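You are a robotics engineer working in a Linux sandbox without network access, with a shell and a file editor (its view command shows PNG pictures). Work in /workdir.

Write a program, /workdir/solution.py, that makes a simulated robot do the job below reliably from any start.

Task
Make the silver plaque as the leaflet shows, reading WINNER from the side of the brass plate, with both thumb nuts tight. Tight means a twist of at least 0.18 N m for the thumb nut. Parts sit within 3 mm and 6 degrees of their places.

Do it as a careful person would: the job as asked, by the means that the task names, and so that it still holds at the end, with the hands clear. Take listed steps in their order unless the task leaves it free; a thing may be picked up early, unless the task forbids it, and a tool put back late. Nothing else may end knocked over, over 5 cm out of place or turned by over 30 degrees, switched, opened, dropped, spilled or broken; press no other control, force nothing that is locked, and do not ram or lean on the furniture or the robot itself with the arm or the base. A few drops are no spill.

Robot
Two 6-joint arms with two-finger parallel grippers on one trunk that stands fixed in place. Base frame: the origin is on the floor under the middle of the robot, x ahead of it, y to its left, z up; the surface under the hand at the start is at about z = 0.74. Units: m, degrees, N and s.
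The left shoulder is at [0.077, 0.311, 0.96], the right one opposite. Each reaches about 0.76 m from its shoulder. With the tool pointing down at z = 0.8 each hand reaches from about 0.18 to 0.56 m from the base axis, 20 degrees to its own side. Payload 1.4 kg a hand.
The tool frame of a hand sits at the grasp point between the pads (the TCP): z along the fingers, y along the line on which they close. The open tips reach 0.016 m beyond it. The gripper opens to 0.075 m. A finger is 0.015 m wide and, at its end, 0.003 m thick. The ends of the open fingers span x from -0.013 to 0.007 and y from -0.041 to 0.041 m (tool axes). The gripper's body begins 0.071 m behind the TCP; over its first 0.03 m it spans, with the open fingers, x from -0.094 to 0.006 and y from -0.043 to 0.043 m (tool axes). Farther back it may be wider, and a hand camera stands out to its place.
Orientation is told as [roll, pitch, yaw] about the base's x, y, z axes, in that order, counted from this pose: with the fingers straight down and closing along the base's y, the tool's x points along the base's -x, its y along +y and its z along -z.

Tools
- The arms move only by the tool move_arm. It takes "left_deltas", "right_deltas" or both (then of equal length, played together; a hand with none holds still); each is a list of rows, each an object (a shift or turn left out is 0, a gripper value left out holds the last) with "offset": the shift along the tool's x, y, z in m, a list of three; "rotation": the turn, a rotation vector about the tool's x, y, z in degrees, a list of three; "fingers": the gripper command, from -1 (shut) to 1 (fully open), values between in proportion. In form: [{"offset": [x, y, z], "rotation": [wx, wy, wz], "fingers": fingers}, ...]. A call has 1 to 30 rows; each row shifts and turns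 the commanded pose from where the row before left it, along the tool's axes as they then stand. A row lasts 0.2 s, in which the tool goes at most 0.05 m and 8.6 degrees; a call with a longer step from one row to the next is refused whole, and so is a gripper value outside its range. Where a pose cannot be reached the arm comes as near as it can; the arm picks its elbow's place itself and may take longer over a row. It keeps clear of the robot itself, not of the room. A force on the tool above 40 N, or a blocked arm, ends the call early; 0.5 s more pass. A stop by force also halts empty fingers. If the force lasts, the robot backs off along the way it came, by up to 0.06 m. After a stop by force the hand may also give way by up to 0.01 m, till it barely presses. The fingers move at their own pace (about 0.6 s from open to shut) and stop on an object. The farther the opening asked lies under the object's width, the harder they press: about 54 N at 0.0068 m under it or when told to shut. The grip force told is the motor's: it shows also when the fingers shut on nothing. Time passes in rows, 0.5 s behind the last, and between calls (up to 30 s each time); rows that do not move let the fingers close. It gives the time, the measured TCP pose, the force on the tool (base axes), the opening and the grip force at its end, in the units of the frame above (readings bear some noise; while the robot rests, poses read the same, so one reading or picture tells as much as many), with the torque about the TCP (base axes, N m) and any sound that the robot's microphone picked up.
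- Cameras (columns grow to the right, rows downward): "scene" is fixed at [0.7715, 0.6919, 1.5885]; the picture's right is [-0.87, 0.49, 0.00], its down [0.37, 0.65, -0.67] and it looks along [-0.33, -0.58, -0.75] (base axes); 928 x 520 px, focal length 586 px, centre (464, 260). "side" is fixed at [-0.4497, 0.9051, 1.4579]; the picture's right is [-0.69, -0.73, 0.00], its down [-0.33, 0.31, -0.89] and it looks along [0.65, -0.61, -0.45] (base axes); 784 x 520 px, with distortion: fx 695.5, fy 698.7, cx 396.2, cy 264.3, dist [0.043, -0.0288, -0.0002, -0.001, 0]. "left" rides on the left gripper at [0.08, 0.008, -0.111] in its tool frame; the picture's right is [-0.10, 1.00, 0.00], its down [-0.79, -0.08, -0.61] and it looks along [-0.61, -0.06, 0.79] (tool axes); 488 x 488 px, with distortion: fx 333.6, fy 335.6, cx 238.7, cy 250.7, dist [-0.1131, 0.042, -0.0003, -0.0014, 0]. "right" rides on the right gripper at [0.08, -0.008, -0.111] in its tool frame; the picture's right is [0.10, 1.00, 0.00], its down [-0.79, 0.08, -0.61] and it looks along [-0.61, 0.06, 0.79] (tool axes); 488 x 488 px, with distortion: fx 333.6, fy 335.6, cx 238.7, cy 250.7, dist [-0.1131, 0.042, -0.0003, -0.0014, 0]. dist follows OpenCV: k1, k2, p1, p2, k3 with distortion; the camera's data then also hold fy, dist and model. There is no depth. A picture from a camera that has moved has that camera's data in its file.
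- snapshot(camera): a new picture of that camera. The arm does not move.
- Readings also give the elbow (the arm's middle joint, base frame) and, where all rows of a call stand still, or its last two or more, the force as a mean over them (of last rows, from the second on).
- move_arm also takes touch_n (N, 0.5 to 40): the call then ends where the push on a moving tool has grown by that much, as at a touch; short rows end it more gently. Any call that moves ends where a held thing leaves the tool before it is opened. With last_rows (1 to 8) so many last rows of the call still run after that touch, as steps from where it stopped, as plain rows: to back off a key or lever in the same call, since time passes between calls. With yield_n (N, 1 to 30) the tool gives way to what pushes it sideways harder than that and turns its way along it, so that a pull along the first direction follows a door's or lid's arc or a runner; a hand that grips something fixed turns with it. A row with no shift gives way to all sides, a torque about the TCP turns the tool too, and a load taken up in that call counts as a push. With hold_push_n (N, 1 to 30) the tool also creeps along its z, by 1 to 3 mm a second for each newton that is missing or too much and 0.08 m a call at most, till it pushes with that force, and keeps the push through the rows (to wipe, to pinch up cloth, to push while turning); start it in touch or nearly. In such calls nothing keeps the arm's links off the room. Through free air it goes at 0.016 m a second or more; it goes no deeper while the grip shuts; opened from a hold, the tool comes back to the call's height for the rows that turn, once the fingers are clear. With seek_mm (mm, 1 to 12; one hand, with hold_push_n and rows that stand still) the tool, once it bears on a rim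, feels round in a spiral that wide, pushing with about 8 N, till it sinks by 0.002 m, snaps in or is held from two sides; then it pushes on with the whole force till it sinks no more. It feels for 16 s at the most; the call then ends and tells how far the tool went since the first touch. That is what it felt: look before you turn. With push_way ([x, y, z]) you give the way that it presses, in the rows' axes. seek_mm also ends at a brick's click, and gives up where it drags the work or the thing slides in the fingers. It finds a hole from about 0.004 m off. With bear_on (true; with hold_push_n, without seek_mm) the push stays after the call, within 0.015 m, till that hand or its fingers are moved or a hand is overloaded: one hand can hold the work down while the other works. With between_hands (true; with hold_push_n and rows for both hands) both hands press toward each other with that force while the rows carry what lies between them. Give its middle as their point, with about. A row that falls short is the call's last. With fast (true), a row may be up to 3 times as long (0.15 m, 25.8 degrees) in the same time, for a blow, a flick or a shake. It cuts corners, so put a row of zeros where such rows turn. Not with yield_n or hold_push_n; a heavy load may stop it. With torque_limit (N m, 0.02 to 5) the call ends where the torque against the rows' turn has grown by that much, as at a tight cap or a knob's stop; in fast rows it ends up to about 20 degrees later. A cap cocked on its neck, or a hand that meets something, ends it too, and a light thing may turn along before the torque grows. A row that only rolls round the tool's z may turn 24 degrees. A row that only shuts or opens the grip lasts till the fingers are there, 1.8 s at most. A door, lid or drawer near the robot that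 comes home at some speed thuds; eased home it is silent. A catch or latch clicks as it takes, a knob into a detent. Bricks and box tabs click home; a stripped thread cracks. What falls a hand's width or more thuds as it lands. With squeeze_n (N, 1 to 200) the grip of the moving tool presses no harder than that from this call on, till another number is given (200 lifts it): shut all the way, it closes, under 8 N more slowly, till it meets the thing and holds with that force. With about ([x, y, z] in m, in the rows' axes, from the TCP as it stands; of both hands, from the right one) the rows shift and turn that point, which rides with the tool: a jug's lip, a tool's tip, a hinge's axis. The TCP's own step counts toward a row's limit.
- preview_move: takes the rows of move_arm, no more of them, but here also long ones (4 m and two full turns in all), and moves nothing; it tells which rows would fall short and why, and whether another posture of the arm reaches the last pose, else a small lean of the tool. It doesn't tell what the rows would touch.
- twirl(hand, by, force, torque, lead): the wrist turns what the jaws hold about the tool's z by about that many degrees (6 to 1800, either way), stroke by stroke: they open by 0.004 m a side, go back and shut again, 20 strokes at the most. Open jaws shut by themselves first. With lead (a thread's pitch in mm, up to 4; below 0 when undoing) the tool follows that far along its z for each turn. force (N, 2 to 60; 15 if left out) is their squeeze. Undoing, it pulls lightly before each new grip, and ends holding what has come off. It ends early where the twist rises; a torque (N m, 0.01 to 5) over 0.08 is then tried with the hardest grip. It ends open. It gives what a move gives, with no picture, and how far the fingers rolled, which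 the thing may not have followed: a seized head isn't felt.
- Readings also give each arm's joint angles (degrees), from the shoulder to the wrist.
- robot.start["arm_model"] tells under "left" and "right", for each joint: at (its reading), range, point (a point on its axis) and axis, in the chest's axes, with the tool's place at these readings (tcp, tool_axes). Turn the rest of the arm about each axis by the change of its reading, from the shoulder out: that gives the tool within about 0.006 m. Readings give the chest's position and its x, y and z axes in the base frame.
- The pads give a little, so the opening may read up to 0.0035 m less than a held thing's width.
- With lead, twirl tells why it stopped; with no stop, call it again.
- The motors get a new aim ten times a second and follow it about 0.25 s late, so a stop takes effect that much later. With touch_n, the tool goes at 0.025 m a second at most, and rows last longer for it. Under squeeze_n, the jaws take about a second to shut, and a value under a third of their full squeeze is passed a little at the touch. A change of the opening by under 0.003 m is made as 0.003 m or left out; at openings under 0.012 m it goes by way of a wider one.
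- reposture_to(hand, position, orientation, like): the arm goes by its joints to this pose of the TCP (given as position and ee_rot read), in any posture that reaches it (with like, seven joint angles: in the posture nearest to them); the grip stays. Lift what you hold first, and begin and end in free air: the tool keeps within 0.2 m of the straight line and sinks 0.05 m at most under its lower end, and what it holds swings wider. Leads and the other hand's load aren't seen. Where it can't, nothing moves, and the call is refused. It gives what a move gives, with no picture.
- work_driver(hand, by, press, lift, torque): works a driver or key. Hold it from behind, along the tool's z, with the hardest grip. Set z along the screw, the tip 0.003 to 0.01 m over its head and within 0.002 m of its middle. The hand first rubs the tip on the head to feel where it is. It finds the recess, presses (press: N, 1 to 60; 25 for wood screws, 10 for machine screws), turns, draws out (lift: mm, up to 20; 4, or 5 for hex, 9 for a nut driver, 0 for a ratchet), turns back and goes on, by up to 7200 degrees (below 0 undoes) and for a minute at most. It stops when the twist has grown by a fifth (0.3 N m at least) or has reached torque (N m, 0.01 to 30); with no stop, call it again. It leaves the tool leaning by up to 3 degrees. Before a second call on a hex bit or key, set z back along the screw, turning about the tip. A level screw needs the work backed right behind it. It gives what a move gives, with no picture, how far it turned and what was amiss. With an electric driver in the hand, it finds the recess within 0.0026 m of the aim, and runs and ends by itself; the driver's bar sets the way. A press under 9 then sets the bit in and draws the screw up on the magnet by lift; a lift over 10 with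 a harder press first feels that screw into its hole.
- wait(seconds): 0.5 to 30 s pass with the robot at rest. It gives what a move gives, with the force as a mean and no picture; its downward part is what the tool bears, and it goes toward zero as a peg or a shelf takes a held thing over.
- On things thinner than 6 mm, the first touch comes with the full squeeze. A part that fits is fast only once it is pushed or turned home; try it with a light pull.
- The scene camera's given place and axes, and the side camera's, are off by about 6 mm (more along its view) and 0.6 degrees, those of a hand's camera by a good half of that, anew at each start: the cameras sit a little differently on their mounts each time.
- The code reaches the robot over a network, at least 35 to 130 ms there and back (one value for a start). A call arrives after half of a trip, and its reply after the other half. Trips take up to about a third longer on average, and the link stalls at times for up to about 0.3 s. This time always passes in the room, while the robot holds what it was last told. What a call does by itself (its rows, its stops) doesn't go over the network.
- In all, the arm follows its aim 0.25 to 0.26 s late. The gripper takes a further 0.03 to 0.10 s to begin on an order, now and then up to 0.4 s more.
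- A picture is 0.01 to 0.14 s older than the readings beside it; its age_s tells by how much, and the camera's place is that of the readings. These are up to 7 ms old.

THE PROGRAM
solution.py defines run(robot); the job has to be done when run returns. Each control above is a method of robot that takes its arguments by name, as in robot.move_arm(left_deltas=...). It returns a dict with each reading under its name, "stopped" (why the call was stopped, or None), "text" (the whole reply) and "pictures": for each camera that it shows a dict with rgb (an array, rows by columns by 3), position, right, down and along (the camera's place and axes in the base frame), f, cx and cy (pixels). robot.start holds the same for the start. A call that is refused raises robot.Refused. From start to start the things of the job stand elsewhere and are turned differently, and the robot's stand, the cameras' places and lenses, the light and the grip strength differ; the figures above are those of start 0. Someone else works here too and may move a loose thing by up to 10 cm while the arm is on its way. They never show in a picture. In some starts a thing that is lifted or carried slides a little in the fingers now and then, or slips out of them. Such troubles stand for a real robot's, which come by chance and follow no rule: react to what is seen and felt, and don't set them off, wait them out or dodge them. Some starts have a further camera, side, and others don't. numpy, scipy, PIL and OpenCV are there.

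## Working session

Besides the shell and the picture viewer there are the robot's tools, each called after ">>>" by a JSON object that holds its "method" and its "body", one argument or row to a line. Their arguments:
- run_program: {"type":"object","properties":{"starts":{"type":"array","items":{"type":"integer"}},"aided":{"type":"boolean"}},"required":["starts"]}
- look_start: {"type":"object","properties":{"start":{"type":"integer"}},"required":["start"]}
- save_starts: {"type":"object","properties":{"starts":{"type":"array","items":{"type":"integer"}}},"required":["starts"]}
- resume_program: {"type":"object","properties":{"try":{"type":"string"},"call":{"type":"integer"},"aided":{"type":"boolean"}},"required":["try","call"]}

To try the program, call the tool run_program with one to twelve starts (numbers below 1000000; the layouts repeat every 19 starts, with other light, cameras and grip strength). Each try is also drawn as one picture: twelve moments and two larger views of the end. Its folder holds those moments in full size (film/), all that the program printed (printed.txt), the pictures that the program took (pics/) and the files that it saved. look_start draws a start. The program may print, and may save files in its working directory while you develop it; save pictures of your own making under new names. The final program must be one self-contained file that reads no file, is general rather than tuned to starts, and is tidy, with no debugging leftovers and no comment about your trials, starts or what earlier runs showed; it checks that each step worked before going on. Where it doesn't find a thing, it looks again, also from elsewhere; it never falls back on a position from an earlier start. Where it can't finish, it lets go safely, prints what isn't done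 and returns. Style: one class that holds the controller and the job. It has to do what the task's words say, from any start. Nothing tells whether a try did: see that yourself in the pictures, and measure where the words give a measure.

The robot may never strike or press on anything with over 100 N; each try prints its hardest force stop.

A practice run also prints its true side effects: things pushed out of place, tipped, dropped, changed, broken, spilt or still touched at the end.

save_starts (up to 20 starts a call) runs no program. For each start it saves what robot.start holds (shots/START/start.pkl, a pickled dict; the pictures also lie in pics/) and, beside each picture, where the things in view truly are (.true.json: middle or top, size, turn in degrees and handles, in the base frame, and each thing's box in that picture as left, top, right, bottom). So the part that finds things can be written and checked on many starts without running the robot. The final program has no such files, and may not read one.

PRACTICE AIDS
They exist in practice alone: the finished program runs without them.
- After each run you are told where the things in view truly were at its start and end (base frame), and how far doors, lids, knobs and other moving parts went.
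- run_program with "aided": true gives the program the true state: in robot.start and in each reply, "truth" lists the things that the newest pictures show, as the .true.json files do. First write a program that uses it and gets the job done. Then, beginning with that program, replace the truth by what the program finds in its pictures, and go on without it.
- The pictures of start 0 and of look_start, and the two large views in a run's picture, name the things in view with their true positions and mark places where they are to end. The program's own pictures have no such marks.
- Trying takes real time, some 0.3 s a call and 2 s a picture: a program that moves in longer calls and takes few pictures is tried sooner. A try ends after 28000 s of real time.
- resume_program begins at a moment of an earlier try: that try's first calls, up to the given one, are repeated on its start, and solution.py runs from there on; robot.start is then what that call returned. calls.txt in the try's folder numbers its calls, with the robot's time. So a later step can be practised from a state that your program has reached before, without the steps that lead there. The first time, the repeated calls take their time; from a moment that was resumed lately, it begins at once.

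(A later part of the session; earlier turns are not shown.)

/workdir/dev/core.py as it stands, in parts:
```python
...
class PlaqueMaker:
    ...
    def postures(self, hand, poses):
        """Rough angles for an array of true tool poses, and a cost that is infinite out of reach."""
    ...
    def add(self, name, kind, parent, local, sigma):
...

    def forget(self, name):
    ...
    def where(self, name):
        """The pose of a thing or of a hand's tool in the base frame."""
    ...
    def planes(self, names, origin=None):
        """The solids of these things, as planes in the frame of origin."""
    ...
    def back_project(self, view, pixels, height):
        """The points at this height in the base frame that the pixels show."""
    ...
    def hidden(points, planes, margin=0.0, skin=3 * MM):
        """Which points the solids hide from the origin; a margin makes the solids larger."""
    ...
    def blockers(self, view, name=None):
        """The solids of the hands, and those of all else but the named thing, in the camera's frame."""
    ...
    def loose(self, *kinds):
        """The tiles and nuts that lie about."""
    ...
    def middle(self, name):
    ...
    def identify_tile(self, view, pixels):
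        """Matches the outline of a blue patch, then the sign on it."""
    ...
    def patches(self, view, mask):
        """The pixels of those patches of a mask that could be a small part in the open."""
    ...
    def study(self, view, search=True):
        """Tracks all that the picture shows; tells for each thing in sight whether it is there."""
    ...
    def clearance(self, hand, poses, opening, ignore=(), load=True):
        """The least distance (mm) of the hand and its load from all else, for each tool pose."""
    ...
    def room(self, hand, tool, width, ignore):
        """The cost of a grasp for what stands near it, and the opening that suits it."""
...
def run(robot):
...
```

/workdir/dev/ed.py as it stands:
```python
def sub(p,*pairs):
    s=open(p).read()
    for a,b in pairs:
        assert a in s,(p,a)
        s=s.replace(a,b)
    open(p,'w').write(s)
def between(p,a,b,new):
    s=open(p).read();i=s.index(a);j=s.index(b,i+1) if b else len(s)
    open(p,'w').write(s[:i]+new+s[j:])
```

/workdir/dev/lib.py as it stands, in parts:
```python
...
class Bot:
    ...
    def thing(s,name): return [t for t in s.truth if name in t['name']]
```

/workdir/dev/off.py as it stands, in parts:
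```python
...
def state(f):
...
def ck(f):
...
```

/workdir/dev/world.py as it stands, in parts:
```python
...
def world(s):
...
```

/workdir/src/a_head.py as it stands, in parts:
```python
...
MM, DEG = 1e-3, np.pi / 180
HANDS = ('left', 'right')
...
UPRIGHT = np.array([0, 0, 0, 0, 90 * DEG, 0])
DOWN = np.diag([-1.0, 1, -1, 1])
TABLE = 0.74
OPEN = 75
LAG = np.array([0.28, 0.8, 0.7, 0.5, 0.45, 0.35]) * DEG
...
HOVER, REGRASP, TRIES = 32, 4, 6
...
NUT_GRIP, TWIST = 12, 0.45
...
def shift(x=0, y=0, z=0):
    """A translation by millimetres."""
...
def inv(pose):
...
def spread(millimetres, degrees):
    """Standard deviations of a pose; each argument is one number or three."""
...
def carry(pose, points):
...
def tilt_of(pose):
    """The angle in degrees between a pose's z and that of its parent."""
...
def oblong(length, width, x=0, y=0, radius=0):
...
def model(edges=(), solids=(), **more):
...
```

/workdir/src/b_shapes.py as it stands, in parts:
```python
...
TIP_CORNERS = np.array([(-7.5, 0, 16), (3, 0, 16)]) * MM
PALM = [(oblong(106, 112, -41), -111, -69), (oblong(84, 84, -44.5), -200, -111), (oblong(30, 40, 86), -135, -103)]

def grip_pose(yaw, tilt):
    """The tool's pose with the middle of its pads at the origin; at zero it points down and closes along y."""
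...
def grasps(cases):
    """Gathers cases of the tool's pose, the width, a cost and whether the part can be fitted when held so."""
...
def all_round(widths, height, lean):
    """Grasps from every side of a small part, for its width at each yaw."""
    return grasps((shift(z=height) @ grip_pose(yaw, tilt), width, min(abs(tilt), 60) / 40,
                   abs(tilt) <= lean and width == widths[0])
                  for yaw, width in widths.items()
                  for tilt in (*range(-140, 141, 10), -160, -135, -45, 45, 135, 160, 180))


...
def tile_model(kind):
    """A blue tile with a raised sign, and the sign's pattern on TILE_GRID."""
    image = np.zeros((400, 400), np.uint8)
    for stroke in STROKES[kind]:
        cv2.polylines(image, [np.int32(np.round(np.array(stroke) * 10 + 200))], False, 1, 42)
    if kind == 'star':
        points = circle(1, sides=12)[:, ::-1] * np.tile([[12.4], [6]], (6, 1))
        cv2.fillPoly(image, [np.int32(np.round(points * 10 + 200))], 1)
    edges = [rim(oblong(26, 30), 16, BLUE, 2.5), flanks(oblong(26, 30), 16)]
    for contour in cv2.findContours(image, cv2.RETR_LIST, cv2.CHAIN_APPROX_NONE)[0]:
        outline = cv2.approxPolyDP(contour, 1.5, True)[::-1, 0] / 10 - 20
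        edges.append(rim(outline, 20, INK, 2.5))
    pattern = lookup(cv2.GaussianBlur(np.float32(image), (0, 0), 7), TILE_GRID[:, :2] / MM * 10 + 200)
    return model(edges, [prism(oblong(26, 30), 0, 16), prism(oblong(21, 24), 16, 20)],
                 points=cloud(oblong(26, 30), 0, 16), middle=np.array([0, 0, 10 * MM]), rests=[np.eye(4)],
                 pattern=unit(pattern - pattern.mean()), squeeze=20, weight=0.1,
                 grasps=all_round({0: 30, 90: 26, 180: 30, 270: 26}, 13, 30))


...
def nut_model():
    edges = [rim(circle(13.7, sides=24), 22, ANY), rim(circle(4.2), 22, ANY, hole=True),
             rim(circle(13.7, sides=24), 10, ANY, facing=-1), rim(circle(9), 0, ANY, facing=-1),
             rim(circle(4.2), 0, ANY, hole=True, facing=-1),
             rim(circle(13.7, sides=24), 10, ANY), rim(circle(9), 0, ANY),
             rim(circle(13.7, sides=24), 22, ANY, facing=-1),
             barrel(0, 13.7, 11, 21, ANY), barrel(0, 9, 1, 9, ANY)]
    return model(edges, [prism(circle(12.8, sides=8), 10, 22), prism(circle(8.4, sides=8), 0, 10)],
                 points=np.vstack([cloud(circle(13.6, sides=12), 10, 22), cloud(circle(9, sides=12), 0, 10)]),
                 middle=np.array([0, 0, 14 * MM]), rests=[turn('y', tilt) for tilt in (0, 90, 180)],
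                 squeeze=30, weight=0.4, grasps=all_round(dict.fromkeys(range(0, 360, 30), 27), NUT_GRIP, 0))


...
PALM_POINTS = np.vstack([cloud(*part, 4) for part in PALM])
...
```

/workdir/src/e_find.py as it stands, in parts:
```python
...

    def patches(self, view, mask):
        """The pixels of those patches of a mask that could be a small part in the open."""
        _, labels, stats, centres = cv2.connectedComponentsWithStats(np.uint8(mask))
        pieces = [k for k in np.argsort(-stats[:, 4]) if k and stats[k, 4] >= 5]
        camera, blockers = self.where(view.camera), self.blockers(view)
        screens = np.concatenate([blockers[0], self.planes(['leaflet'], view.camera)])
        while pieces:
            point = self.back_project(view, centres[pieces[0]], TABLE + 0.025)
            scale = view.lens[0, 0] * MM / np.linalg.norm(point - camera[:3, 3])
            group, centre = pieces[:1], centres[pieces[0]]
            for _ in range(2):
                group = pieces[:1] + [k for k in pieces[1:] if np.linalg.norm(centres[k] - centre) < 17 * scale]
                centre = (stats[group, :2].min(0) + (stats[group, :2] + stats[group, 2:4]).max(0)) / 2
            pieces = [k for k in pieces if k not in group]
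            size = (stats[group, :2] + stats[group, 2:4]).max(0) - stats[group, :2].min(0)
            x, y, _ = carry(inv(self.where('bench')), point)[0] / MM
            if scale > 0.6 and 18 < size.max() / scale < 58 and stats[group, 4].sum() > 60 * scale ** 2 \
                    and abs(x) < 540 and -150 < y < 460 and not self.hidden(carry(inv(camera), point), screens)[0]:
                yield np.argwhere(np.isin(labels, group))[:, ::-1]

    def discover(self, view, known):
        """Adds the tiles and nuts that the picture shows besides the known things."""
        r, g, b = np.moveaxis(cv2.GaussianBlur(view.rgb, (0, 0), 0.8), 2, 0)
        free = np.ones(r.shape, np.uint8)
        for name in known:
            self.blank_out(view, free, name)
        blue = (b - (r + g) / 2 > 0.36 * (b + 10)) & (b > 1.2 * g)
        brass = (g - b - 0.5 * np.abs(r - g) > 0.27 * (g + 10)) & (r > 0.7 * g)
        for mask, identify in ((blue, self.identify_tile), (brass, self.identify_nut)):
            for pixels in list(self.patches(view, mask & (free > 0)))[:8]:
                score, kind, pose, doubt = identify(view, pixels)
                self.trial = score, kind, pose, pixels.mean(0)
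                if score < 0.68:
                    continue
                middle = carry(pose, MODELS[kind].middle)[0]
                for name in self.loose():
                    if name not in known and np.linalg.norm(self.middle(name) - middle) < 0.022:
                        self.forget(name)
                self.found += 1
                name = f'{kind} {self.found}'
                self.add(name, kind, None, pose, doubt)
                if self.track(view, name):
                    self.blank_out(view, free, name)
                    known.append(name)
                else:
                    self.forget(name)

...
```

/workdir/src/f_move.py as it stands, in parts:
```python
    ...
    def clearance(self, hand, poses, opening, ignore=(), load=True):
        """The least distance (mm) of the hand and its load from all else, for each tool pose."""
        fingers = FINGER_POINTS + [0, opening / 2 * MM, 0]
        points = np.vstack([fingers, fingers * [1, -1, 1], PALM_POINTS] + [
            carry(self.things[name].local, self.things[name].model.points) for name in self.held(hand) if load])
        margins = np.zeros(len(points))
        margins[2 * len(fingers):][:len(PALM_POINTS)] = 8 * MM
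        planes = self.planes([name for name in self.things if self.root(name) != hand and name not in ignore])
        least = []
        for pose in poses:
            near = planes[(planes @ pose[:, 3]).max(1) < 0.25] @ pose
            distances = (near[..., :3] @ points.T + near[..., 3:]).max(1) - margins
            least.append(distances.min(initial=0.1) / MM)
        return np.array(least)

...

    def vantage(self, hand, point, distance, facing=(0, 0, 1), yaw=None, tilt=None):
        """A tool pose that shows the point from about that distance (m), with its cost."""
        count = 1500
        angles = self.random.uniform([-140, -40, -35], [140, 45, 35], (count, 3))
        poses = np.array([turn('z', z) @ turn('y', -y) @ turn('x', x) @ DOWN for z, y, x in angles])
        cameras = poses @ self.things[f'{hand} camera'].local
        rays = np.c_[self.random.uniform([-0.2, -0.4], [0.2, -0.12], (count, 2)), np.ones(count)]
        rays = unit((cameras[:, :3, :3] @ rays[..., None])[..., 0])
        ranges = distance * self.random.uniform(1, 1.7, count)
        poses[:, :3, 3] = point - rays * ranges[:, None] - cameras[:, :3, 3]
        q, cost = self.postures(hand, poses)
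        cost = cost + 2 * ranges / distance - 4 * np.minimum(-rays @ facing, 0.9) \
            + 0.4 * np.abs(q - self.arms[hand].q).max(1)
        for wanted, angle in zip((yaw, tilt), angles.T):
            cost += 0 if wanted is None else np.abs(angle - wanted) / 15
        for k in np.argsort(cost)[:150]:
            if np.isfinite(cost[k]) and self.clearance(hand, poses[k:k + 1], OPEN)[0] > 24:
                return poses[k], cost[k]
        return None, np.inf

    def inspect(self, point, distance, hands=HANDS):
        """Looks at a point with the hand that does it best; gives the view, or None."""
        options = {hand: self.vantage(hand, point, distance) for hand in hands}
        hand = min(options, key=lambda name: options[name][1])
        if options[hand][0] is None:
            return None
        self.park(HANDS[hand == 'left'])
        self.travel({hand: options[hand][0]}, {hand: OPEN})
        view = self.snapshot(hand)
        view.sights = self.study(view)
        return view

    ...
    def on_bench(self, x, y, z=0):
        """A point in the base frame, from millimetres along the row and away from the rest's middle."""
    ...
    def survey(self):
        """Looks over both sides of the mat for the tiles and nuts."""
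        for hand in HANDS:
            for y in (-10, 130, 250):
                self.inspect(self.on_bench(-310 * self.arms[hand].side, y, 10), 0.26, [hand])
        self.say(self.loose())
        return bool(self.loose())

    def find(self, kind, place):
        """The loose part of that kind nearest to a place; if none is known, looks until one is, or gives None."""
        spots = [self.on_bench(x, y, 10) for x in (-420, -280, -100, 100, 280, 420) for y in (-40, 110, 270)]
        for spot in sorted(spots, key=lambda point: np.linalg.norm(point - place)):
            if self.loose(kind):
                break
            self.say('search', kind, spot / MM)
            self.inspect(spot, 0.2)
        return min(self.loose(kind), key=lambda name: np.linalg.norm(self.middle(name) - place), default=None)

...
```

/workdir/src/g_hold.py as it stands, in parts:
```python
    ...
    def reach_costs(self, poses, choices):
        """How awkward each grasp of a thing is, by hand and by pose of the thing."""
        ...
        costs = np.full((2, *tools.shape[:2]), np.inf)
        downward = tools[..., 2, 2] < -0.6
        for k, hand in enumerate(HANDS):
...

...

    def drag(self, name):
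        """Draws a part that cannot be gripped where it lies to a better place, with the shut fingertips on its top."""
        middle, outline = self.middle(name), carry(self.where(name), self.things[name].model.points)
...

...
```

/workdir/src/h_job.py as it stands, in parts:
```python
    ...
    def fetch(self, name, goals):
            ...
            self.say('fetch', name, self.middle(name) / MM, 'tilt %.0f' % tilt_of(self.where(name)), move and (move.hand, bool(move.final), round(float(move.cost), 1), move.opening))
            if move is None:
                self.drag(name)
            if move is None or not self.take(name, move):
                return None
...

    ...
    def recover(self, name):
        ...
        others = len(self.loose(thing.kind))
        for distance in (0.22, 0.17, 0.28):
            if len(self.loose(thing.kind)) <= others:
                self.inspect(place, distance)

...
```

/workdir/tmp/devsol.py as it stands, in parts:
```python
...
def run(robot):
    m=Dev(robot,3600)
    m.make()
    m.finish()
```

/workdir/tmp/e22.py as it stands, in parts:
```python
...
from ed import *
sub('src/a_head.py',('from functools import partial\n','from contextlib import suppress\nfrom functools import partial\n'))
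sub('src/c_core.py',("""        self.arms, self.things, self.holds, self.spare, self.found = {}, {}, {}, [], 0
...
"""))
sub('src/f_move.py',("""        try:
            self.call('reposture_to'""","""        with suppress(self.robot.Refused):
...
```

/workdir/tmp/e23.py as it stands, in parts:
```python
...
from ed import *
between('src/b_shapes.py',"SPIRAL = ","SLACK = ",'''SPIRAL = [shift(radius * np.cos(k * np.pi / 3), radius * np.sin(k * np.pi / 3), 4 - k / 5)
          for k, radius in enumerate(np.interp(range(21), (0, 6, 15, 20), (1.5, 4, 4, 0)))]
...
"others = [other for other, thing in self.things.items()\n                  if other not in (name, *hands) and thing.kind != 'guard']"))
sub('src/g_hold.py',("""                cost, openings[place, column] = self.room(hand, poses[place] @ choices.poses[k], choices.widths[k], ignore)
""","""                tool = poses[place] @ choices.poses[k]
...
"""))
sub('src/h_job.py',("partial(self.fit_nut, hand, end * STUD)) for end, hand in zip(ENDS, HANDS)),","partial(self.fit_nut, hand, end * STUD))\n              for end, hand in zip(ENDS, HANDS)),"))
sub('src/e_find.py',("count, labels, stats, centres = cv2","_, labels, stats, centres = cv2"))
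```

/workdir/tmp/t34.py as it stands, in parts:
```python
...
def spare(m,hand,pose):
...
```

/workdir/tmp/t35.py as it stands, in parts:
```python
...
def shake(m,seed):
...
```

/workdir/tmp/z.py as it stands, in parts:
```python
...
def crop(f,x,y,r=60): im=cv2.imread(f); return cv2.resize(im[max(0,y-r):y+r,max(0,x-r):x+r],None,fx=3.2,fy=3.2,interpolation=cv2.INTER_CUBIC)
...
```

View /workdir/runs/025_start6/film.png

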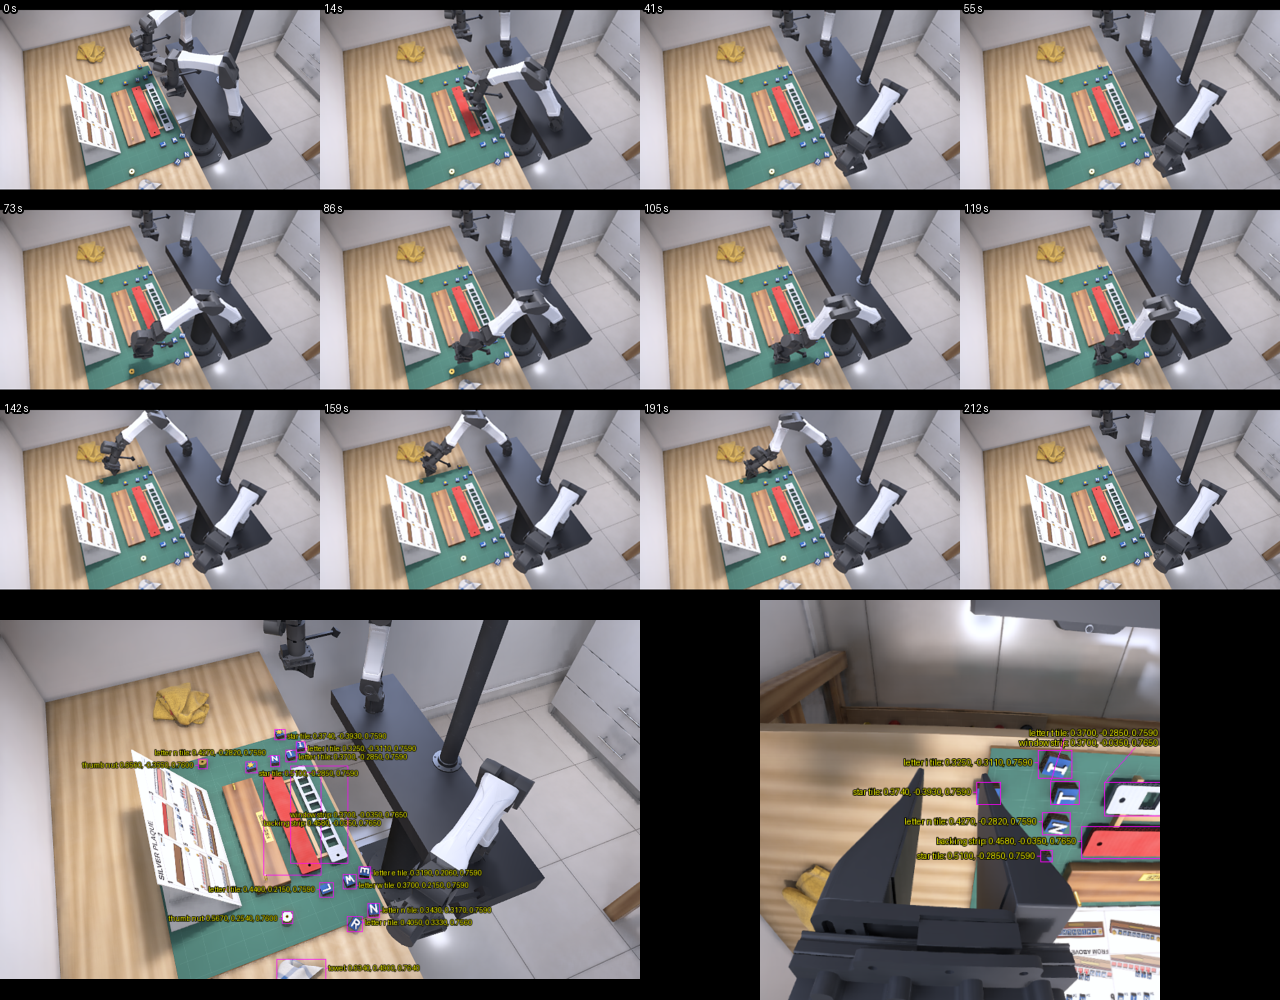

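```bash
cd /workdir; cp -r src tmp/src_025; python - <<'E'
import sys;sys.path.insert(0,'dev')
from ed import *
between('src/g_hold.py','\n    def drag(self, name):',None,'')
s=open('src/g_hold.py').read().rstrip('\n')+'\n\n';open('src/g_hold.py','w').write(s)
sub('src/h_job.py',("""            if move is None:
                self.drag(name)
""",""))
sub('src/g_hold.py',("tools[..., 2, 2] < -0.6","tools[..., 2, 2] < -0.55"))
sub('src/b_shapes.py',("(oblong(30, 40, 86), -135, -103)","(oblong(23, 44, 79.5), -135, -112)"),
("""    return grasps((shift(z=height) @ grip_pose(yaw, tilt), width, min(abs(tilt), 60) / 40,
                   abs(tilt) <= lean and width == widths[0])
                  for yaw, width in widths.items()
                  for tilt in (*range(-140, 141, 10), -160, -135, -45, 45, 135, 160, 180))
""","""    tilts = (*range(-140, 141, 10), -160, -135, -125, -55, -45, 45, 55, 125, 135, 160, 180)
    return [(shift(z=height) @ grip_pose(yaw, tilt), width, min(abs(tilt), 60) / 40,
             abs(tilt) <= lean and width == widths[0]) for yaw, width in widths.items() for tilt in tilts]


def corner_grasps():
    \"\"\"Grasps across a tile's corners, for one that is too far off to be taken by its faces.\"\"\"
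    return [(shift(z=12) @ grip_pose(yaw, tilt), 39.5, 6, False)
            for yaw in (41, 139, 221, 319) for tilt in (-55, -50, -45, -40, 40, 45, 50, 55)]
"""),
("grasps=all_round({0: 30, 90: 26, 180: 30, 270: 26}, 13, 30))","grasps=grasps(all_round({0: 30, 90: 26, 180: 30, 270: 26}, 13, 30) + corner_grasps()))"),
("grasps=all_round(dict.fromkeys(range(0, 360, 30), 27), NUT_GRIP, 0))","grasps=grasps(all_round(dict.fromkeys(range(0, 360, 30), 27), NUT_GRIP, 0)))"))
E
sh dev/build.sh; time timeout 560 python tmp/t35.py "[1,3,8,14,17,18,4,10]" "range(4)"
```

```text
(8, 0) nut[None]1s E[21, 5]0s R[12, 8, 2]0s
(8, 1) nut[None]1s E[None]0s R[13, 9, 2]0s star[18, 1]0s
(8, 2) nut[None]1s E[20, 5]0s
(8, 3) nut[None]1s E[21, 5]0s R[12, 8, 2]0s
(17, 0) nut[16, 6, 0]1s
(17, 1) nut[15, 6, 0]1s
(17, 2) nut[16, 6, 0]1s
(17, 3) nut[15, 6, 0]2s
(10, 0) nut[17, 11, 5, 0]3s
(10, 1) nut[17, 11, 5, 0]3s
(10, 2) nut[17, 11, 5, 0]3s
(10, 3) nut[17, 11, 5, 0]3s
real	0m32.139s
user	0m43.003s
sys	0m4.467s
```

```bash
cd /workdir; python - <<'E'
import sys;sys.path.insert(0,'dev')
from ed import *
sub('src/b_shapes.py',("""    return [(shift(z=12) @ grip_pose(yaw, tilt), 39.5, 6, False)
            for yaw in (41, 139, 221, 319) for tilt in (-55, -50, -45, -40, 40, 45, 50, 55)]
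""","""    return [(shift(z=13.5) @ grip_pose(yaw + skew, tilt), 39.5, 6 + abs(skew) / 8, False)
            for yaw in (41, 139, 221, 319) for skew in (-8, 0, 8) for tilt in (40, 45, 50, 53, 55)]


def rim_grasps():
    \"\"\"Shallow grasps of a nut's head, for one that lies on its side against the edge of the mat.\"\"\"
    return [(shift(z=17) @ grip_pose(yaw, tilt) @ shift(z=-4), 27, 6, False)
            for yaw in (0, 180) for tilt in range(-180, 180, 5)]
"""),
("NUT_GRIP, 0)))","NUT_GRIP, 0) + rim_grasps()))"))
E
sh dev/build.sh; time timeout 560 python tmp/t35.py "[8,17,4]" "range(10)"
```

```text
(8, 0) E[18, 5]0s R[12, 8, 2]1s
(8, 1) E[None]0s R[13, 9, 2]0s star[15, 1]0s
(8, 2) E[17, 5]0s
(8, 3) E[18, 5]0s R[12, 8, 2]0s
(8, 4) E[20, 5]0s R[12, 7, 1]0s
(8, 5) E[19, 5]0s R[12, 8, 2]0s
(8, 6) E[19, 5]0s R[13, 8, 2]0s
(8, 7) E[16, 4]0s
(8, 8) E[None]0s R[12, 8, 2]1s
(8, 9) E[18, 5]0s R[12, 8, 2]1s
(17, 0) nut[16, 6, 0]2s
(17, 1) nut[15, 6, 0]2s
(17, 2) nut[16, 6, 0]2s
(17, 3) nut[15, 6, 0]2s
(17, 4) nut[16, 6, 0]2s
(17, 5) nut[16, 6, 0]2s
(17, 6) nut[16, 6, 0]2s
(17, 7) nut[16, 6, 0]2s
(17, 8) nut[16, 6, 0]2s
(17, 9) nut[16, 6, 0]2s
real	0m37.240s
user	0m56.406s
sys	0m8.389s
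```

```bash
cd /workdir; cat > tmp/t41.py <<'E'
import sys;sys.path.insert(0,'dev');sys.path.insert(0,'tmp')
from world import *
from t34 import spare
from t35 import shake
for seed in (0,1,8,4):
    m=world(8)
    if seed: shake(m,seed*100+8)
    n=m.loose('E')[0];G=m.things[n].model.grasps
    T=m.where(n)@G.poses
    sp=np.array([spare(m,'left',t) if t[2,2]<-.55 else -99 for t in T])
    print('seed',seed,m.errors[m.arms['left'].slots].reshape(5,6)[3]/spread(1,1))
    for k in np.argsort(-sp)[:5]:
        print('  ',k,'w',G.widths[k],'tilt %.0f'%(180-tilt_of(T[k])),'spare %.1f hover %.1f'%(sp[k],spare(m,'left',shift(z=HOVER)@T[k])),'post',m.postures('left',T[k])[1],'clear',m.clearance('left',[shift(z=3)@T[k]],50,[n]),m.room('left',T[k],G.widths[k],[n]))
for f in sorted(glob.glob('runs/02[1-4]*/ck_*.pkl'))[::25]:
    m=ck(f);print(f,*[m.errors[m.arms[h].slots].reshape(5,6)[3]/spread(1,1) for h in HANDS])
E
python tmp/t41.py
```

```text
seed 0 [0. 0. 0. 0. 0. 0.]
   72 w 26.0 tilt 55 spare 24.9 hover 29.2 post inf clear [-17.43] (inf, 75)
   49 w 26.0 tilt 50 spare 18.1 hover 21.0 post inf clear [-13.99] (inf, 75)
   204 w 39.5 tilt 55 spare 14.9 hover 15.1 post 0.9012324985694418 clear [2.05] (np.float64(1.709332629087514), np.float64(56.5))
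   73 w 26.0 tilt 45 spare 9.2 hover 10.9 post inf clear [-14.22] (inf, 75)
   203 w 39.5 tilt 53 spare 8.9 hover 8.7 post 1.2557329484009958 clear [5.29] (np.float64(0.26944935534055203), np.float64(56.5))
seed 1 [-11.46  -1.44   4.18   1.26  -0.17   0.47]
   72 w 26.0 tilt 55 spare 13.1 hover 17.5 post inf clear [-17.43] (inf, 75)
   49 w 26.0 tilt 50 spare 6.3 hover 9.5 post inf clear [-13.99] (inf, 75)
   204 w 39.5 tilt 55 spare 3.4 hover 3.9 post inf clear [2.05] (inf, 75)
   73 w 26.0 tilt 45 spare -2.5 hover -0.5 post inf clear [-14.22] (inf, 75)
   203 w 39.5 tilt 53 spare -2.6 hover -2.5 post inf clear [5.29] (inf, 75)
seed 8 [-15.22   1.63   1.83   0.05  -0.06  -0.25]
   72 w 26.0 tilt 55 spare 9.6 hover 13.8 post inf clear [-17.43] (inf, 75)
   49 w 26.0 tilt 50 spare 2.7 hover 5.7 post inf clear [-13.99] (inf, 75)
   204 w 39.5 tilt 55 spare -0.4 hover -0.1 post inf clear [2.05] (inf, 75)
   73 w 26.0 tilt 45 spare -6.2 hover -4.3 post inf clear [-14.22] (inf, 75)
   203 w 39.5 tilt 53 spare -6.4 hover -6.5 post inf clear [5.29] (inf, 75)
seed 4 [-5.67  1.96 -7.56  0.37  0.7  -0.34]
   72 w 26.0 tilt 55 spare 20.2 hover 23.8 post inf clear [-17.43] (inf, 75)
   49 w 26.0 tilt 50 spare 13.0 hover 15.4 post inf clear [-13.99] (inf, 75)
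   204 w 39.5 tilt 55 spare 9.5 hover 9.2 post 1.2200836080337834 clear [2.05] (np.float64(1.709332629087514), np.float64(56.5))
   73 w 26.0 tilt 45 spare 3.8 hover 5.0 post inf clear [-14.22] (inf, 75)
   203 w 39.5 tilt 53 spare 3.4 hover 2.7 post inf clear [5.29] (inf, 75)
runs/021_start21/ck_115.pkl [ 8.06 26.28  2.03  0.32 -1.    0.09] [29.23 26.63  2.26  0.01 -0.8   0.1 ]
runs/021_start26/ck_479.pkl [ 6.91 10.18 -2.68 -0.11 -0.81  0.15] [ 7.47  5.63 -2.02 -0.1  -1.48  0.02]
runs/023_start102/ck_599.pkl [10.43  9.59 -1.35 -0.14 -0.96  0.1 ] [ 5.55  4.81 -2.05 -0.24 -1.31 -0.02]
runs/023_start104/ck_506.pkl [-7.32 -8.39 -2.42  0.06 -0.61  0.13] [15.81 -6.29 -1.65 -0.12 -1.26  0.14]
runs/023_start105/ck_811.pkl [ 26.96 -20.35  -1.27   0.2   -0.62   0.17] [ 27.02 -20.3   -0.55   0.46  -1.56   0.16]
runs/023_start107/ck_525.pkl [ 1.05  0.45 -3.25  0.18 -0.99 -0.01] [ 3.11  3.81 -5.9   0.06 -0.78  0.04]
```

```bash
cd /workdir; cat > tmp/t41.py <<'E'
import sys;sys.path.insert(0,'dev');sys.path.insert(0,'tmp')
from world import *
from t34 import spare
for m in (ck('runs/023_start103/ck_512.pkl'),state(sorted(glob.glob('runs/024_start8/dbg/*.pkl'))[14])[0]):
  for n in m.loose('E','star','nut'):
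    G=m.things[n].model.grasps;h='left' if m.middle(n)[1]>0 else 'right'
    T=m.where(n)@G.poses
    sp=np.array([spare(m,h,t) if t[2,2]<-.55 and np.isfinite(m.postures(h,t)[1]) else -99 for t in T])
    print(n,m.middle(n)/MM)
    for k in np.argsort(-sp)[:3]:
        print('  ',k,'w',G.widths[k],'tilt %.0f'%(180-tilt_of(T[k])),'spare %.1f hover %.1f'%(sp[k],spare(m,h,shift(z=HOVER)@T[k])),'clear',m.clearance(h,[shift(z=3)@T[k]],50,[n]))
E
python tmp/t41.py; ls runs/024_start14/dbg | tr '\n' ' '
```

```text
E 5 [770.07 262.86 760.3 ]
   204 w 39.5 tilt 56 spare 11.0 hover 11.0 clear [0.95]
   203 w 39.5 tilt 54 spare 5.0 hover 4.7 clear [4.65]
   0 w 30.0 tilt 141 spare -99.0 hover -226.3 clear [-22.91]
star 7 [ 558.48 -335.82  760.06]
   174 w 39.5 tilt 55 spare 232.9 hover 232.7 clear [3.19]
   173 w 39.5 tilt 53 spare 227.0 hover 226.1 clear [8.16]
   169 w 39.5 tilt 55 spare 225.6 hover 225.1 clear [2.79]
star 9 [ 758.63 -247.95  759.88]
   174 w 39.5 tilt 56 spare 33.2 hover 33.2 clear [0.65]
   173 w 39.5 tilt 54 spare 27.3 hover 26.9 clear [6.04]
   169 w 39.5 tilt 56 spare 26.0 hover 25.9 clear [0.64]
E 6 [750.89 269.09 759.38]
   204 w 39.5 tilt 56 spare 10.7 hover 11.0 clear [-0.1]
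   0 w 30.0 tilt 141 spare -99.0 hover -227.7 clear [-22.56]
   2 w 30.0 tilt 121 spare -99.0 hover -177.0 clear [-15.33]
nut 7 [675.95 395.24 753.28]
   421 w 27 tilt 56 spare 79.7 hover 82.7 clear [-10.67]
   420 w 27 tilt 54 spare 53.1 hover 55.4 clear [-10.25]
   464 w 27 tilt 46 spare 38.7 hover 37.8 clear [-4.26]
star 9 [ 538.88 -330.4   759.11]
   174 w 39.5 tilt 55 spare 233.7 hover 233.7 clear [0.8]
   173 w 39.5 tilt 53 spare 227.8 hover 227.2 clear [2.28]
   169 w 39.5 tilt 55 spare 226.4 hover 226.2 clear [0.76]
nut 12 [ 486.16 -335.82  763.76]
   475 w 27 tilt 55 spare 288.6 hover 288.9 clear [7.88]
   527 w 27 tilt 55 spare 275.5 hover 274.2 clear [15.14]
   459 w 27 tilt 50 spare 273.2 hover 271.5 clear [7.85]
star 13 [ 737.9  -242.68  759.07]
   174 w 39.5 tilt 56 spare 34.2 hover 34.4 clear [0.4]
   173 w 39.5 tilt 54 spare 28.3 hover 28.0 clear [5.8]
   169 w 39.5 tilt 56 spare 26.8 hover 26.8 clear [-6.37]
0002.jpg 0002.pkl 0003.jpg 0003.pkl 0006.jpg 0006.pkl 0008.jpg 0008.pkl 0010.jpg 0010.pkl 0013.jpg 0013.pkl 0015.jpg 0015.pkl 0017.jpg 0017.pkl 0020.jpg 0020.pkl 0022.jpg 0022.pkl 0024.jpg 0024.pkl 0027.jpg 0027.pkl 0029.jpg 0029.pkl 0031.jpg 0031.pkl 0034.jpg 0034.pkl 0040.jpg 0040.pkl 0044.jpg 0044.pkl 0050.jpg 0050.pkl 0053.jpg 0053.pkl 0063.jpg 0063.pkl 0065.jpg 0065.pkl 0067.jpg 0067.pkl 0071.jpg 0071.pkl 0082.jpg 0082.pkl 0084.jpg 0084.pkl 0086.jpg 0086.pkl 
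```

```bash
cd /workdir; python - <<'E'
import sys;sys.path.insert(0,'dev')
from ed import *
sub('src/f_move.py',("[:len(PALM_POINTS)] = 8 * MM","[:len(PALM_POINTS)] = 6 * MM"))
sub('src/b_shapes.py',("(40, 45, 50, 53, 55)]","(40, 45, 50, 52, 54, 55)]"))
E
sh dev/build.sh; cat dev/pm.py; python dev/pm.py 024_start14 63 86
```

```text
import sys,glob,os;sys.path.insert(0,'/workdir/dev')
from mont import mont
run=glob.glob(f'/workdir/runs/{sys.argv[1]}*')[0];a,b=int(sys.argv[2]),int(sys.argv[3])
fs=[f for f in sorted(glob.glob(run+'/dbg/*.jpg')) if a<=int(f[-8:-4])<=b][:12]
n=len(fs);mont(fs,min(n,2 if n<=2 else 3 if n<=6 else 4),'/workdir/tmp/m.png',1 if n<=2 else .8 if n<=6 else .64,[f[-8:-4] for f in fs])
```

View /workdir/tmp/m.png

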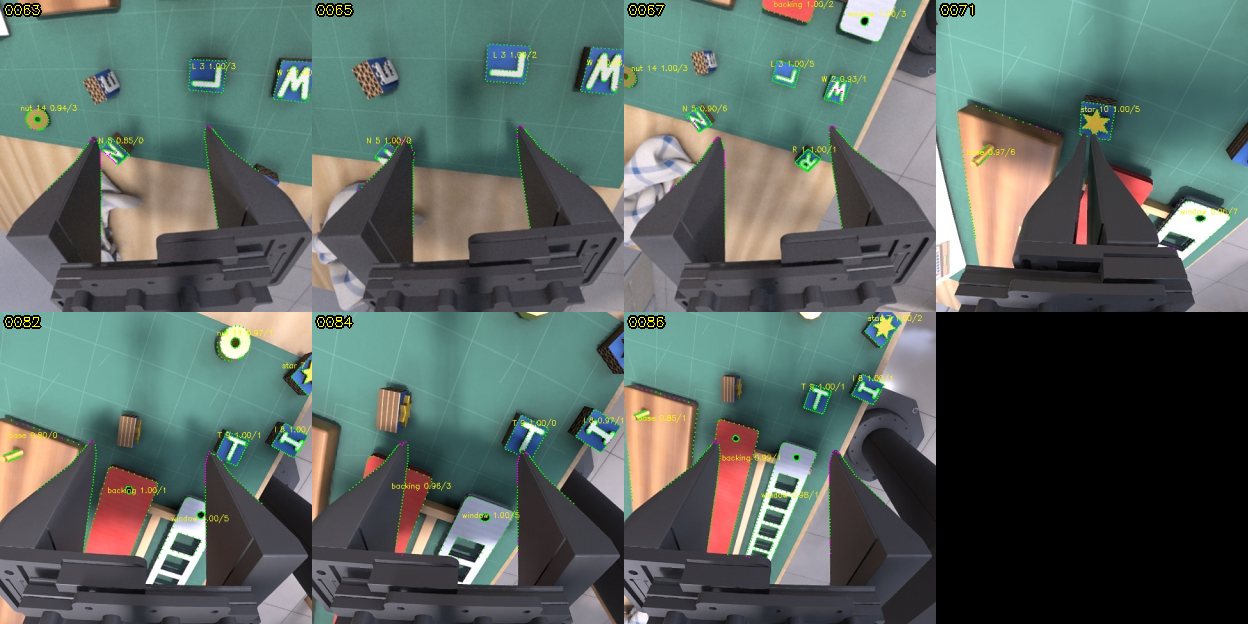

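```bash
cd /workdir; cat > tmp/t42.py <<'E'
import sys;sys.path.insert(0,'dev')
from off import *
ims=[]
for f,c in (('0063',(160,133)),('0065',(100,122)),('0067',(127,97)),('0084',(130,152))):
    m,v=state(f'runs/024_start14/dbg/{f}.pkl')
    r,g,b=np.moveaxis(cv2.GaussianBlur(v.rgb,(0,0),.8),2,0)
    blue=(b-(r+g)/2>0.36*(b+10))&(b>1.2*g)
    x,y=c;crop=v.rgb[y-50:y+50,x-50:x+50].astype(np.uint8);mk=np.uint8(blue[y-50:y+50,x-50:x+50])*255
    ims.append(np.vstack([cv2.resize(crop[...,::-1],None,fx=3,fy=3),cv2.resize(np.dstack([mk]*3),None,fx=3,fy=3,interpolation=0)]))
    for px in m.patches(v,blue):
        if np.linalg.norm(px.mean(0)-c)<40:
            s=m.identify_tile(v,px);print(f,len(px),s[:2],None if s[2] is None else (s[2][:3,3]/MM,tilt_of(s[2])))
cv2.imwrite('tmp/m.png',np.hstack(ims))
E
python tmp/t42.py
```

```text
(no output)
```

View /workdir/tmp/m.png

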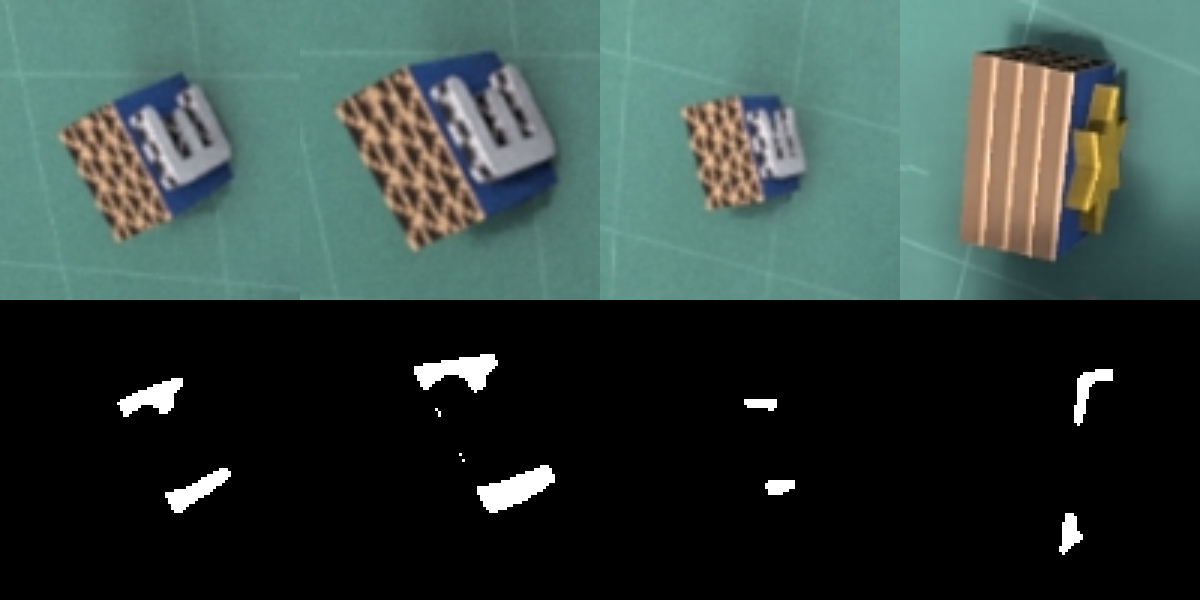

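```bash
cd /workdir; python - <<'E'
import sys;sys.path.insert(0,'dev')
from ed import *
between('src/e_find.py','    def patches(self, view, mask):','    def discover(','''    def patches(self, view, mask):
        """The pixels of those patches of a mask, whole or in pieces, that could be a small part in the open."""
        _, labels, stats, _ = cv2.connectedComponentsWithStats(np.uint8(mask))
        pieces = [cv2.findNonZero(np.uint8(labels == k))[:, 0] for k in np.argsort(-stats[:, 4])
                  if k and stats[k, 4] >= 5]
        camera = self.where(view.camera)
        screens = np.concatenate([self.blockers(view)[0], self.planes(['leaflet'], view.camera)])
        while pieces:
            pixels, others, pieces = pieces[0], pieces[1:], []
            point = self.back_project(view, pixels.mean(0), TABLE + 0.025)
            scale = view.lens[0, 0] * MM / carry(inv(camera), point)[0, 2]
            for piece in others:
                if 2 * cv2.minEnclosingCircle(np.vstack([pixels, piece]))[1] < 44 * scale:
                    pixels = np.vstack([pixels, piece])
                else:
                    pieces.append(piece)
            x, y, _ = carry(inv(self.where('bench')), point)[0] / MM
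            if scale > 0.6 and 18 < np.ptp(pixels, axis=0).max() / scale < 58 and len(pixels) > 30 * scale ** 2 \\
                    and abs(x) < 540 and -150 < y < 460 and not self.hidden(carry(inv(camera), point), screens)[0]:
                yield pixels

''')
E
sh dev/build.sh; python tmp/t42.py; ls tmp/t*.py | xargs grep -l "discover\|identify"
```

```text
0063 273 (np.float64(0.7979816867102031), 'E') (array([575.81, 365.8 , 765.12]), np.float64(91.73295073789916))
0065 415 (np.float64(0.7407466075309965), 'E') (array([573.01, 365.29, 764.14]), np.float64(91.86132522126262))
0067 75 (np.float64(0.6733443744510529), 'E') (array([574.07, 365.12, 760.54]), np.float64(90.85837582703351))
0084 158 (np.float64(0.6248556779683316), 'star') (array([ 538.15, -135.98,  762.71]), np.float64(90.43070507412646))
tmp/t42.py
```

```bash
cd /workdir; cat > tmp/t43.py <<'E'
import sys;sys.path.insert(0,'dev')
from world import *
import re
def one(run):
    s=int(run.split('start')[1])%19;W=world(s);tot=0;bad=[];seen=set()
    for f in sorted(glob.glob(run+'/dbg/*.pkl')):
        n=int(f[-8:-4])
        if not 18<n<33: continue
        m,v=state(f)
        for x in m.loose(): m.forget(x)
        m.study(v)
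        for x in m.loose():
            k=m.things[x].kind;d=[(np.linalg.norm(W.middle(y)-m.middle(x)),y) for y in W.loose(k)]
            if d and min(d)[0]<.05 and abs(tilt_of(W.where(min(d)[1]))-tilt_of(m.where(x)))<15: tot+=1;seen.add(min(d)[1])
            else: bad.append((n,x,(m.middle(x)/MM).round().tolist(),round(tilt_of(m.where(x)))))
    return run[5:],tot,'missed',sorted(set(W.loose())-seen),'bad',bad
if __name__=='__main__':
    from multiprocessing import Pool
    runs=[r for r in sorted(glob.glob('runs/02[1-5]_*')) if glob.glob(r+'/dbg/*.pkl')]
    with Pool(2) as p:
        for r in p.map(one,runs): print(*r)
E
time timeout 550 python tmp/t43.py
```

```text
021_start21 25 missed [] bad []
021_start26 24 missed [] bad []
023_start102 25 missed [] bad []
023_start103 19 missed ['T 12', 'W 3', 'nut 11'] bad []
023_start104 25 missed [] bad []
023_start105 20 missed ['nut 11'] bad []
023_start106 22 missed [] bad [(22, 'T 9', [640.0, 349.0, 760.0], 0)]
023_start107 23 missed [] bad []
024_start14 20 missed [] bad [(24, 'nut 9', [691.0, 424.0, 763.0], 0)]
024_start8 21 missed [] bad [(31, 'nut 16', [483.0, -336.0, 768.0], 29)]
025_start6 21 missed [] bad []
real	0m34.805s
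user	1m3.866s
sys	0m0.408s
```

```bash
cd /workdir; python - <<'E'
import sys;sys.path.insert(0,'dev')
from world import *
for s in (11,):
    W=world(s);print({n:(W.middle(n)/MM).round().tolist() for n in W.loose()})
E
for r in 023_start103 023_start105 023_start106 024_start14 024_start8; do grep -m1 "\['" runs/$r/say.txt; ls runs/$r/dbg | grep pkl | head -16 | tr '\n' ' '; echo; done; python dev/pm.py 023_start106 20 24
```

```text
{'star 2': [535.0, -252.0, 759.0], 'W 3': [370.0, 265.0, 759.0], 'I 4': [409.0, -344.0, 759.0], 'N 5': [398.0, 343.0, 759.0], 'N 6': [473.0, -237.0, 759.0], 'E 7': [639.0, 334.0, 759.0], 'R 8': [488.0, 383.0, 756.0], 'star 9': [583.0, -318.0, 759.0], 'nut 10': [543.0, 255.0, 763.0], 'nut 11': [667.0, -284.0, 763.0], 'T 13': [370.0, -235.0, 759.0], 'L 14': [440.0, 265.0, 759.0]}
[31 t=63 r=56] ['N 1', 'R 2', 'L 3', 'nut 4', 'E 5', 'I 6', 'star 7', 'N 8', 'star 9']
0002.pkl 0003.pkl 0006.pkl 0008.pkl 0010.pkl 0013.pkl 0015.pkl 0017.pkl 0020.pkl 0022.pkl 0024.pkl 0027.pkl 0029.pkl 0031.pkl 0036.pkl 0037.pkl 
[31 t=65 r=57] ['W 1', 'L 2', 'N 3', 'R 4', 'E 5', 'nut 6', 'T 7', 'star 8', 'I 9', 'N 10', 'star 11']
0002.pkl 0003.pkl 0006.pkl 0008.pkl 0010.pkl 0013.pkl 0015.pkl 0017.pkl 0020.pkl 0022.pkl 0024.pkl 0027.pkl 0029.pkl 0031.pkl 0035.pkl 0036.pkl 
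[31 t=66 r=58] ['N 1', 'W 2', 'L 3', 'R 4', 'nut 5', 'E 6', 'I 7', 'T 8', 'N 9', 'star 10', 'nut 11', 'star 12']
0002.pkl 0003.pkl 0006.pkl 0008.pkl 0010.pkl 0013.pkl 0015.pkl 0017.pkl 0020.pkl 0022.pkl 0024.pkl 0027.pkl 0029.pkl 0031.pkl 0035.pkl 0036.pkl 
[31 t=62 r=54] ['R 1', 'W 2', 'L 3', 'E 4', 'N 5', 'nut 6', 'star 7', 'I 8', 'T 9', 'star 10', 'nut 11', 'N 12']
0002.pkl 0003.pkl 0006.pkl 0008.pkl 0010.pkl 0013.pkl 0015.pkl 0017.pkl 0020.pkl 0022.pkl 0024.pkl 0027.pkl 0029.pkl 0031.pkl 0034.pkl 0040.pkl 
[31 t=68 r=59] ['N 1', 'L 2', 'W 3', 'R 4', 'E 6', 'nut 7', 'I 8', 'star 9', 'T 10', 'N 11', 'nut 12', 'star 13']
0002.pkl 0003.pkl 0006.pkl 0008.pkl 0010.pkl 0013.pkl 0015.pkl 0017.pkl 0020.pkl 0022.pkl 0024.pkl 0027.pkl 0029.pkl 0031.pkl 0035.pkl 0042.pkl 
```

View /workdir/tmp/m.png

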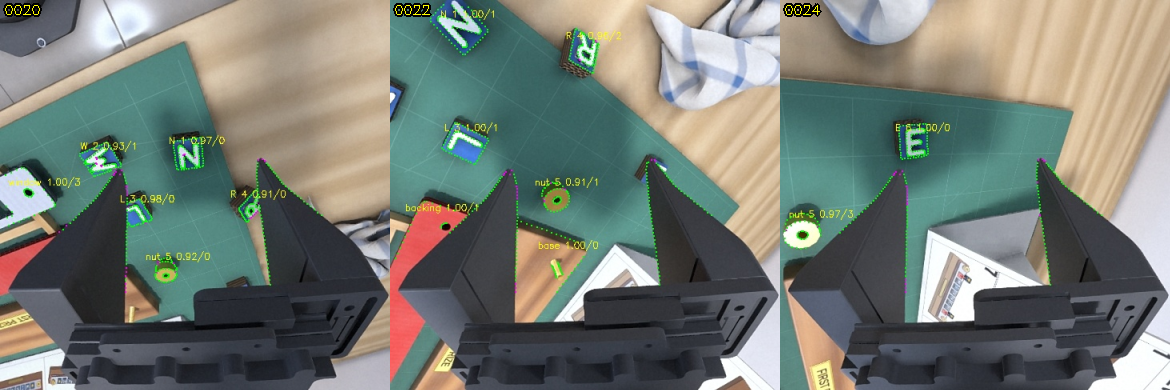

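```bash
cd /workdir; python - <<'E'
import sys;sys.path.insert(0,'dev')
from ed import *
sub('src/f_move.py',
("def vantage(self, hand, point, distance, facing=(0, 0, 1), yaw=None, tilt=None):","def vantage(self, hand, point, distance, facing=UP, yaw=None, tilt=None):"),
('''    def inspect(self, point, distance, hands=HANDS):
        """Looks at a point with the hand that does it best; gives the view, or None."""
        options = {hand: self.vantage(hand, point, distance) for hand in hands}''','''    def inspect(self, point, distance, hands=HANDS, facing=UP):
        """Looks at a point, from where it faces, with the hand that does it best; gives the view, or None."""
        options = {hand: self.vantage(hand, point, distance, facing) for hand in hands}'''),
('''            for y in (-10, 130, 250):
                self.inspect(self.on_bench(-310 * self.arms[hand].side, y, 10), 0.26, [hand])''','''            for x, y in ((280, -40), (350, 40), (270, 110), (350, 190), (290, 260)):
                self.inspect(self.on_bench(-x * self.arms[hand].side, y, 10), 0.25, [hand])'''),
("            self.inspect(spot, 0.2)\n","            self.inspect(spot, 0.2, facing=self.random.choice(SLANTS))\n"))
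sub('src/h_job.py',('''        for distance in (0.22, 0.17, 0.28):
            if len(self.loose(thing.kind)) <= others:
                self.inspect(place, distance)''','''        for facing in (UP, *SLANTS):
            if len(self.loose(thing.kind)) <= others:
                self.inspect(place, 0.22, facing=facing)'''))
sub('src/a_head.py',("DOWN = np.diag([-1.0, 1, -1, 1])\n","DOWN = np.diag([-1.0, 1, -1, 1])\nUP, SLANTS = (0, 0, 1), [(0.6, 0, 0.8), (-0.6, 0, 0.8), (0, 0.6, 0.8), (0, -0.6, 0.8)]\n"))
E
sh dev/build.sh; cat tmp/devsol.py; sed 's/m.make()/m.make();measure(m)/' tmp/devsol.py > solution.py; cat solution.py; python -c "
import sys;sys.path.insert(0,'dev')
from world import *
m=world(17);print(m.vantage('left',m.on_bench(-380,0,10),.2,m.random.choice(SLANTS))[1],[m.vantage('left',m.on_bench(-380,0,10),.2,s)[1] for s in SLANTS])"
```

```text
import sys; sys.path.insert(0,'/workdir/dev')
from h import *
def run(robot):
    m=Dev(robot,3600)
    m.make()
    m.finish()
import sys; sys.path.insert(0,'/workdir/dev')
from h import *
def run(robot):
    m=Dev(robot,3600)
    m.make();measure(m)
    m.finish()
-1.1720865038359203 [np.float64(-0.8564589522239422), np.float64(-1.2470757247988755), np.float64(-0.9947431097169418), np.float64(-1.229806202599005)]
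```

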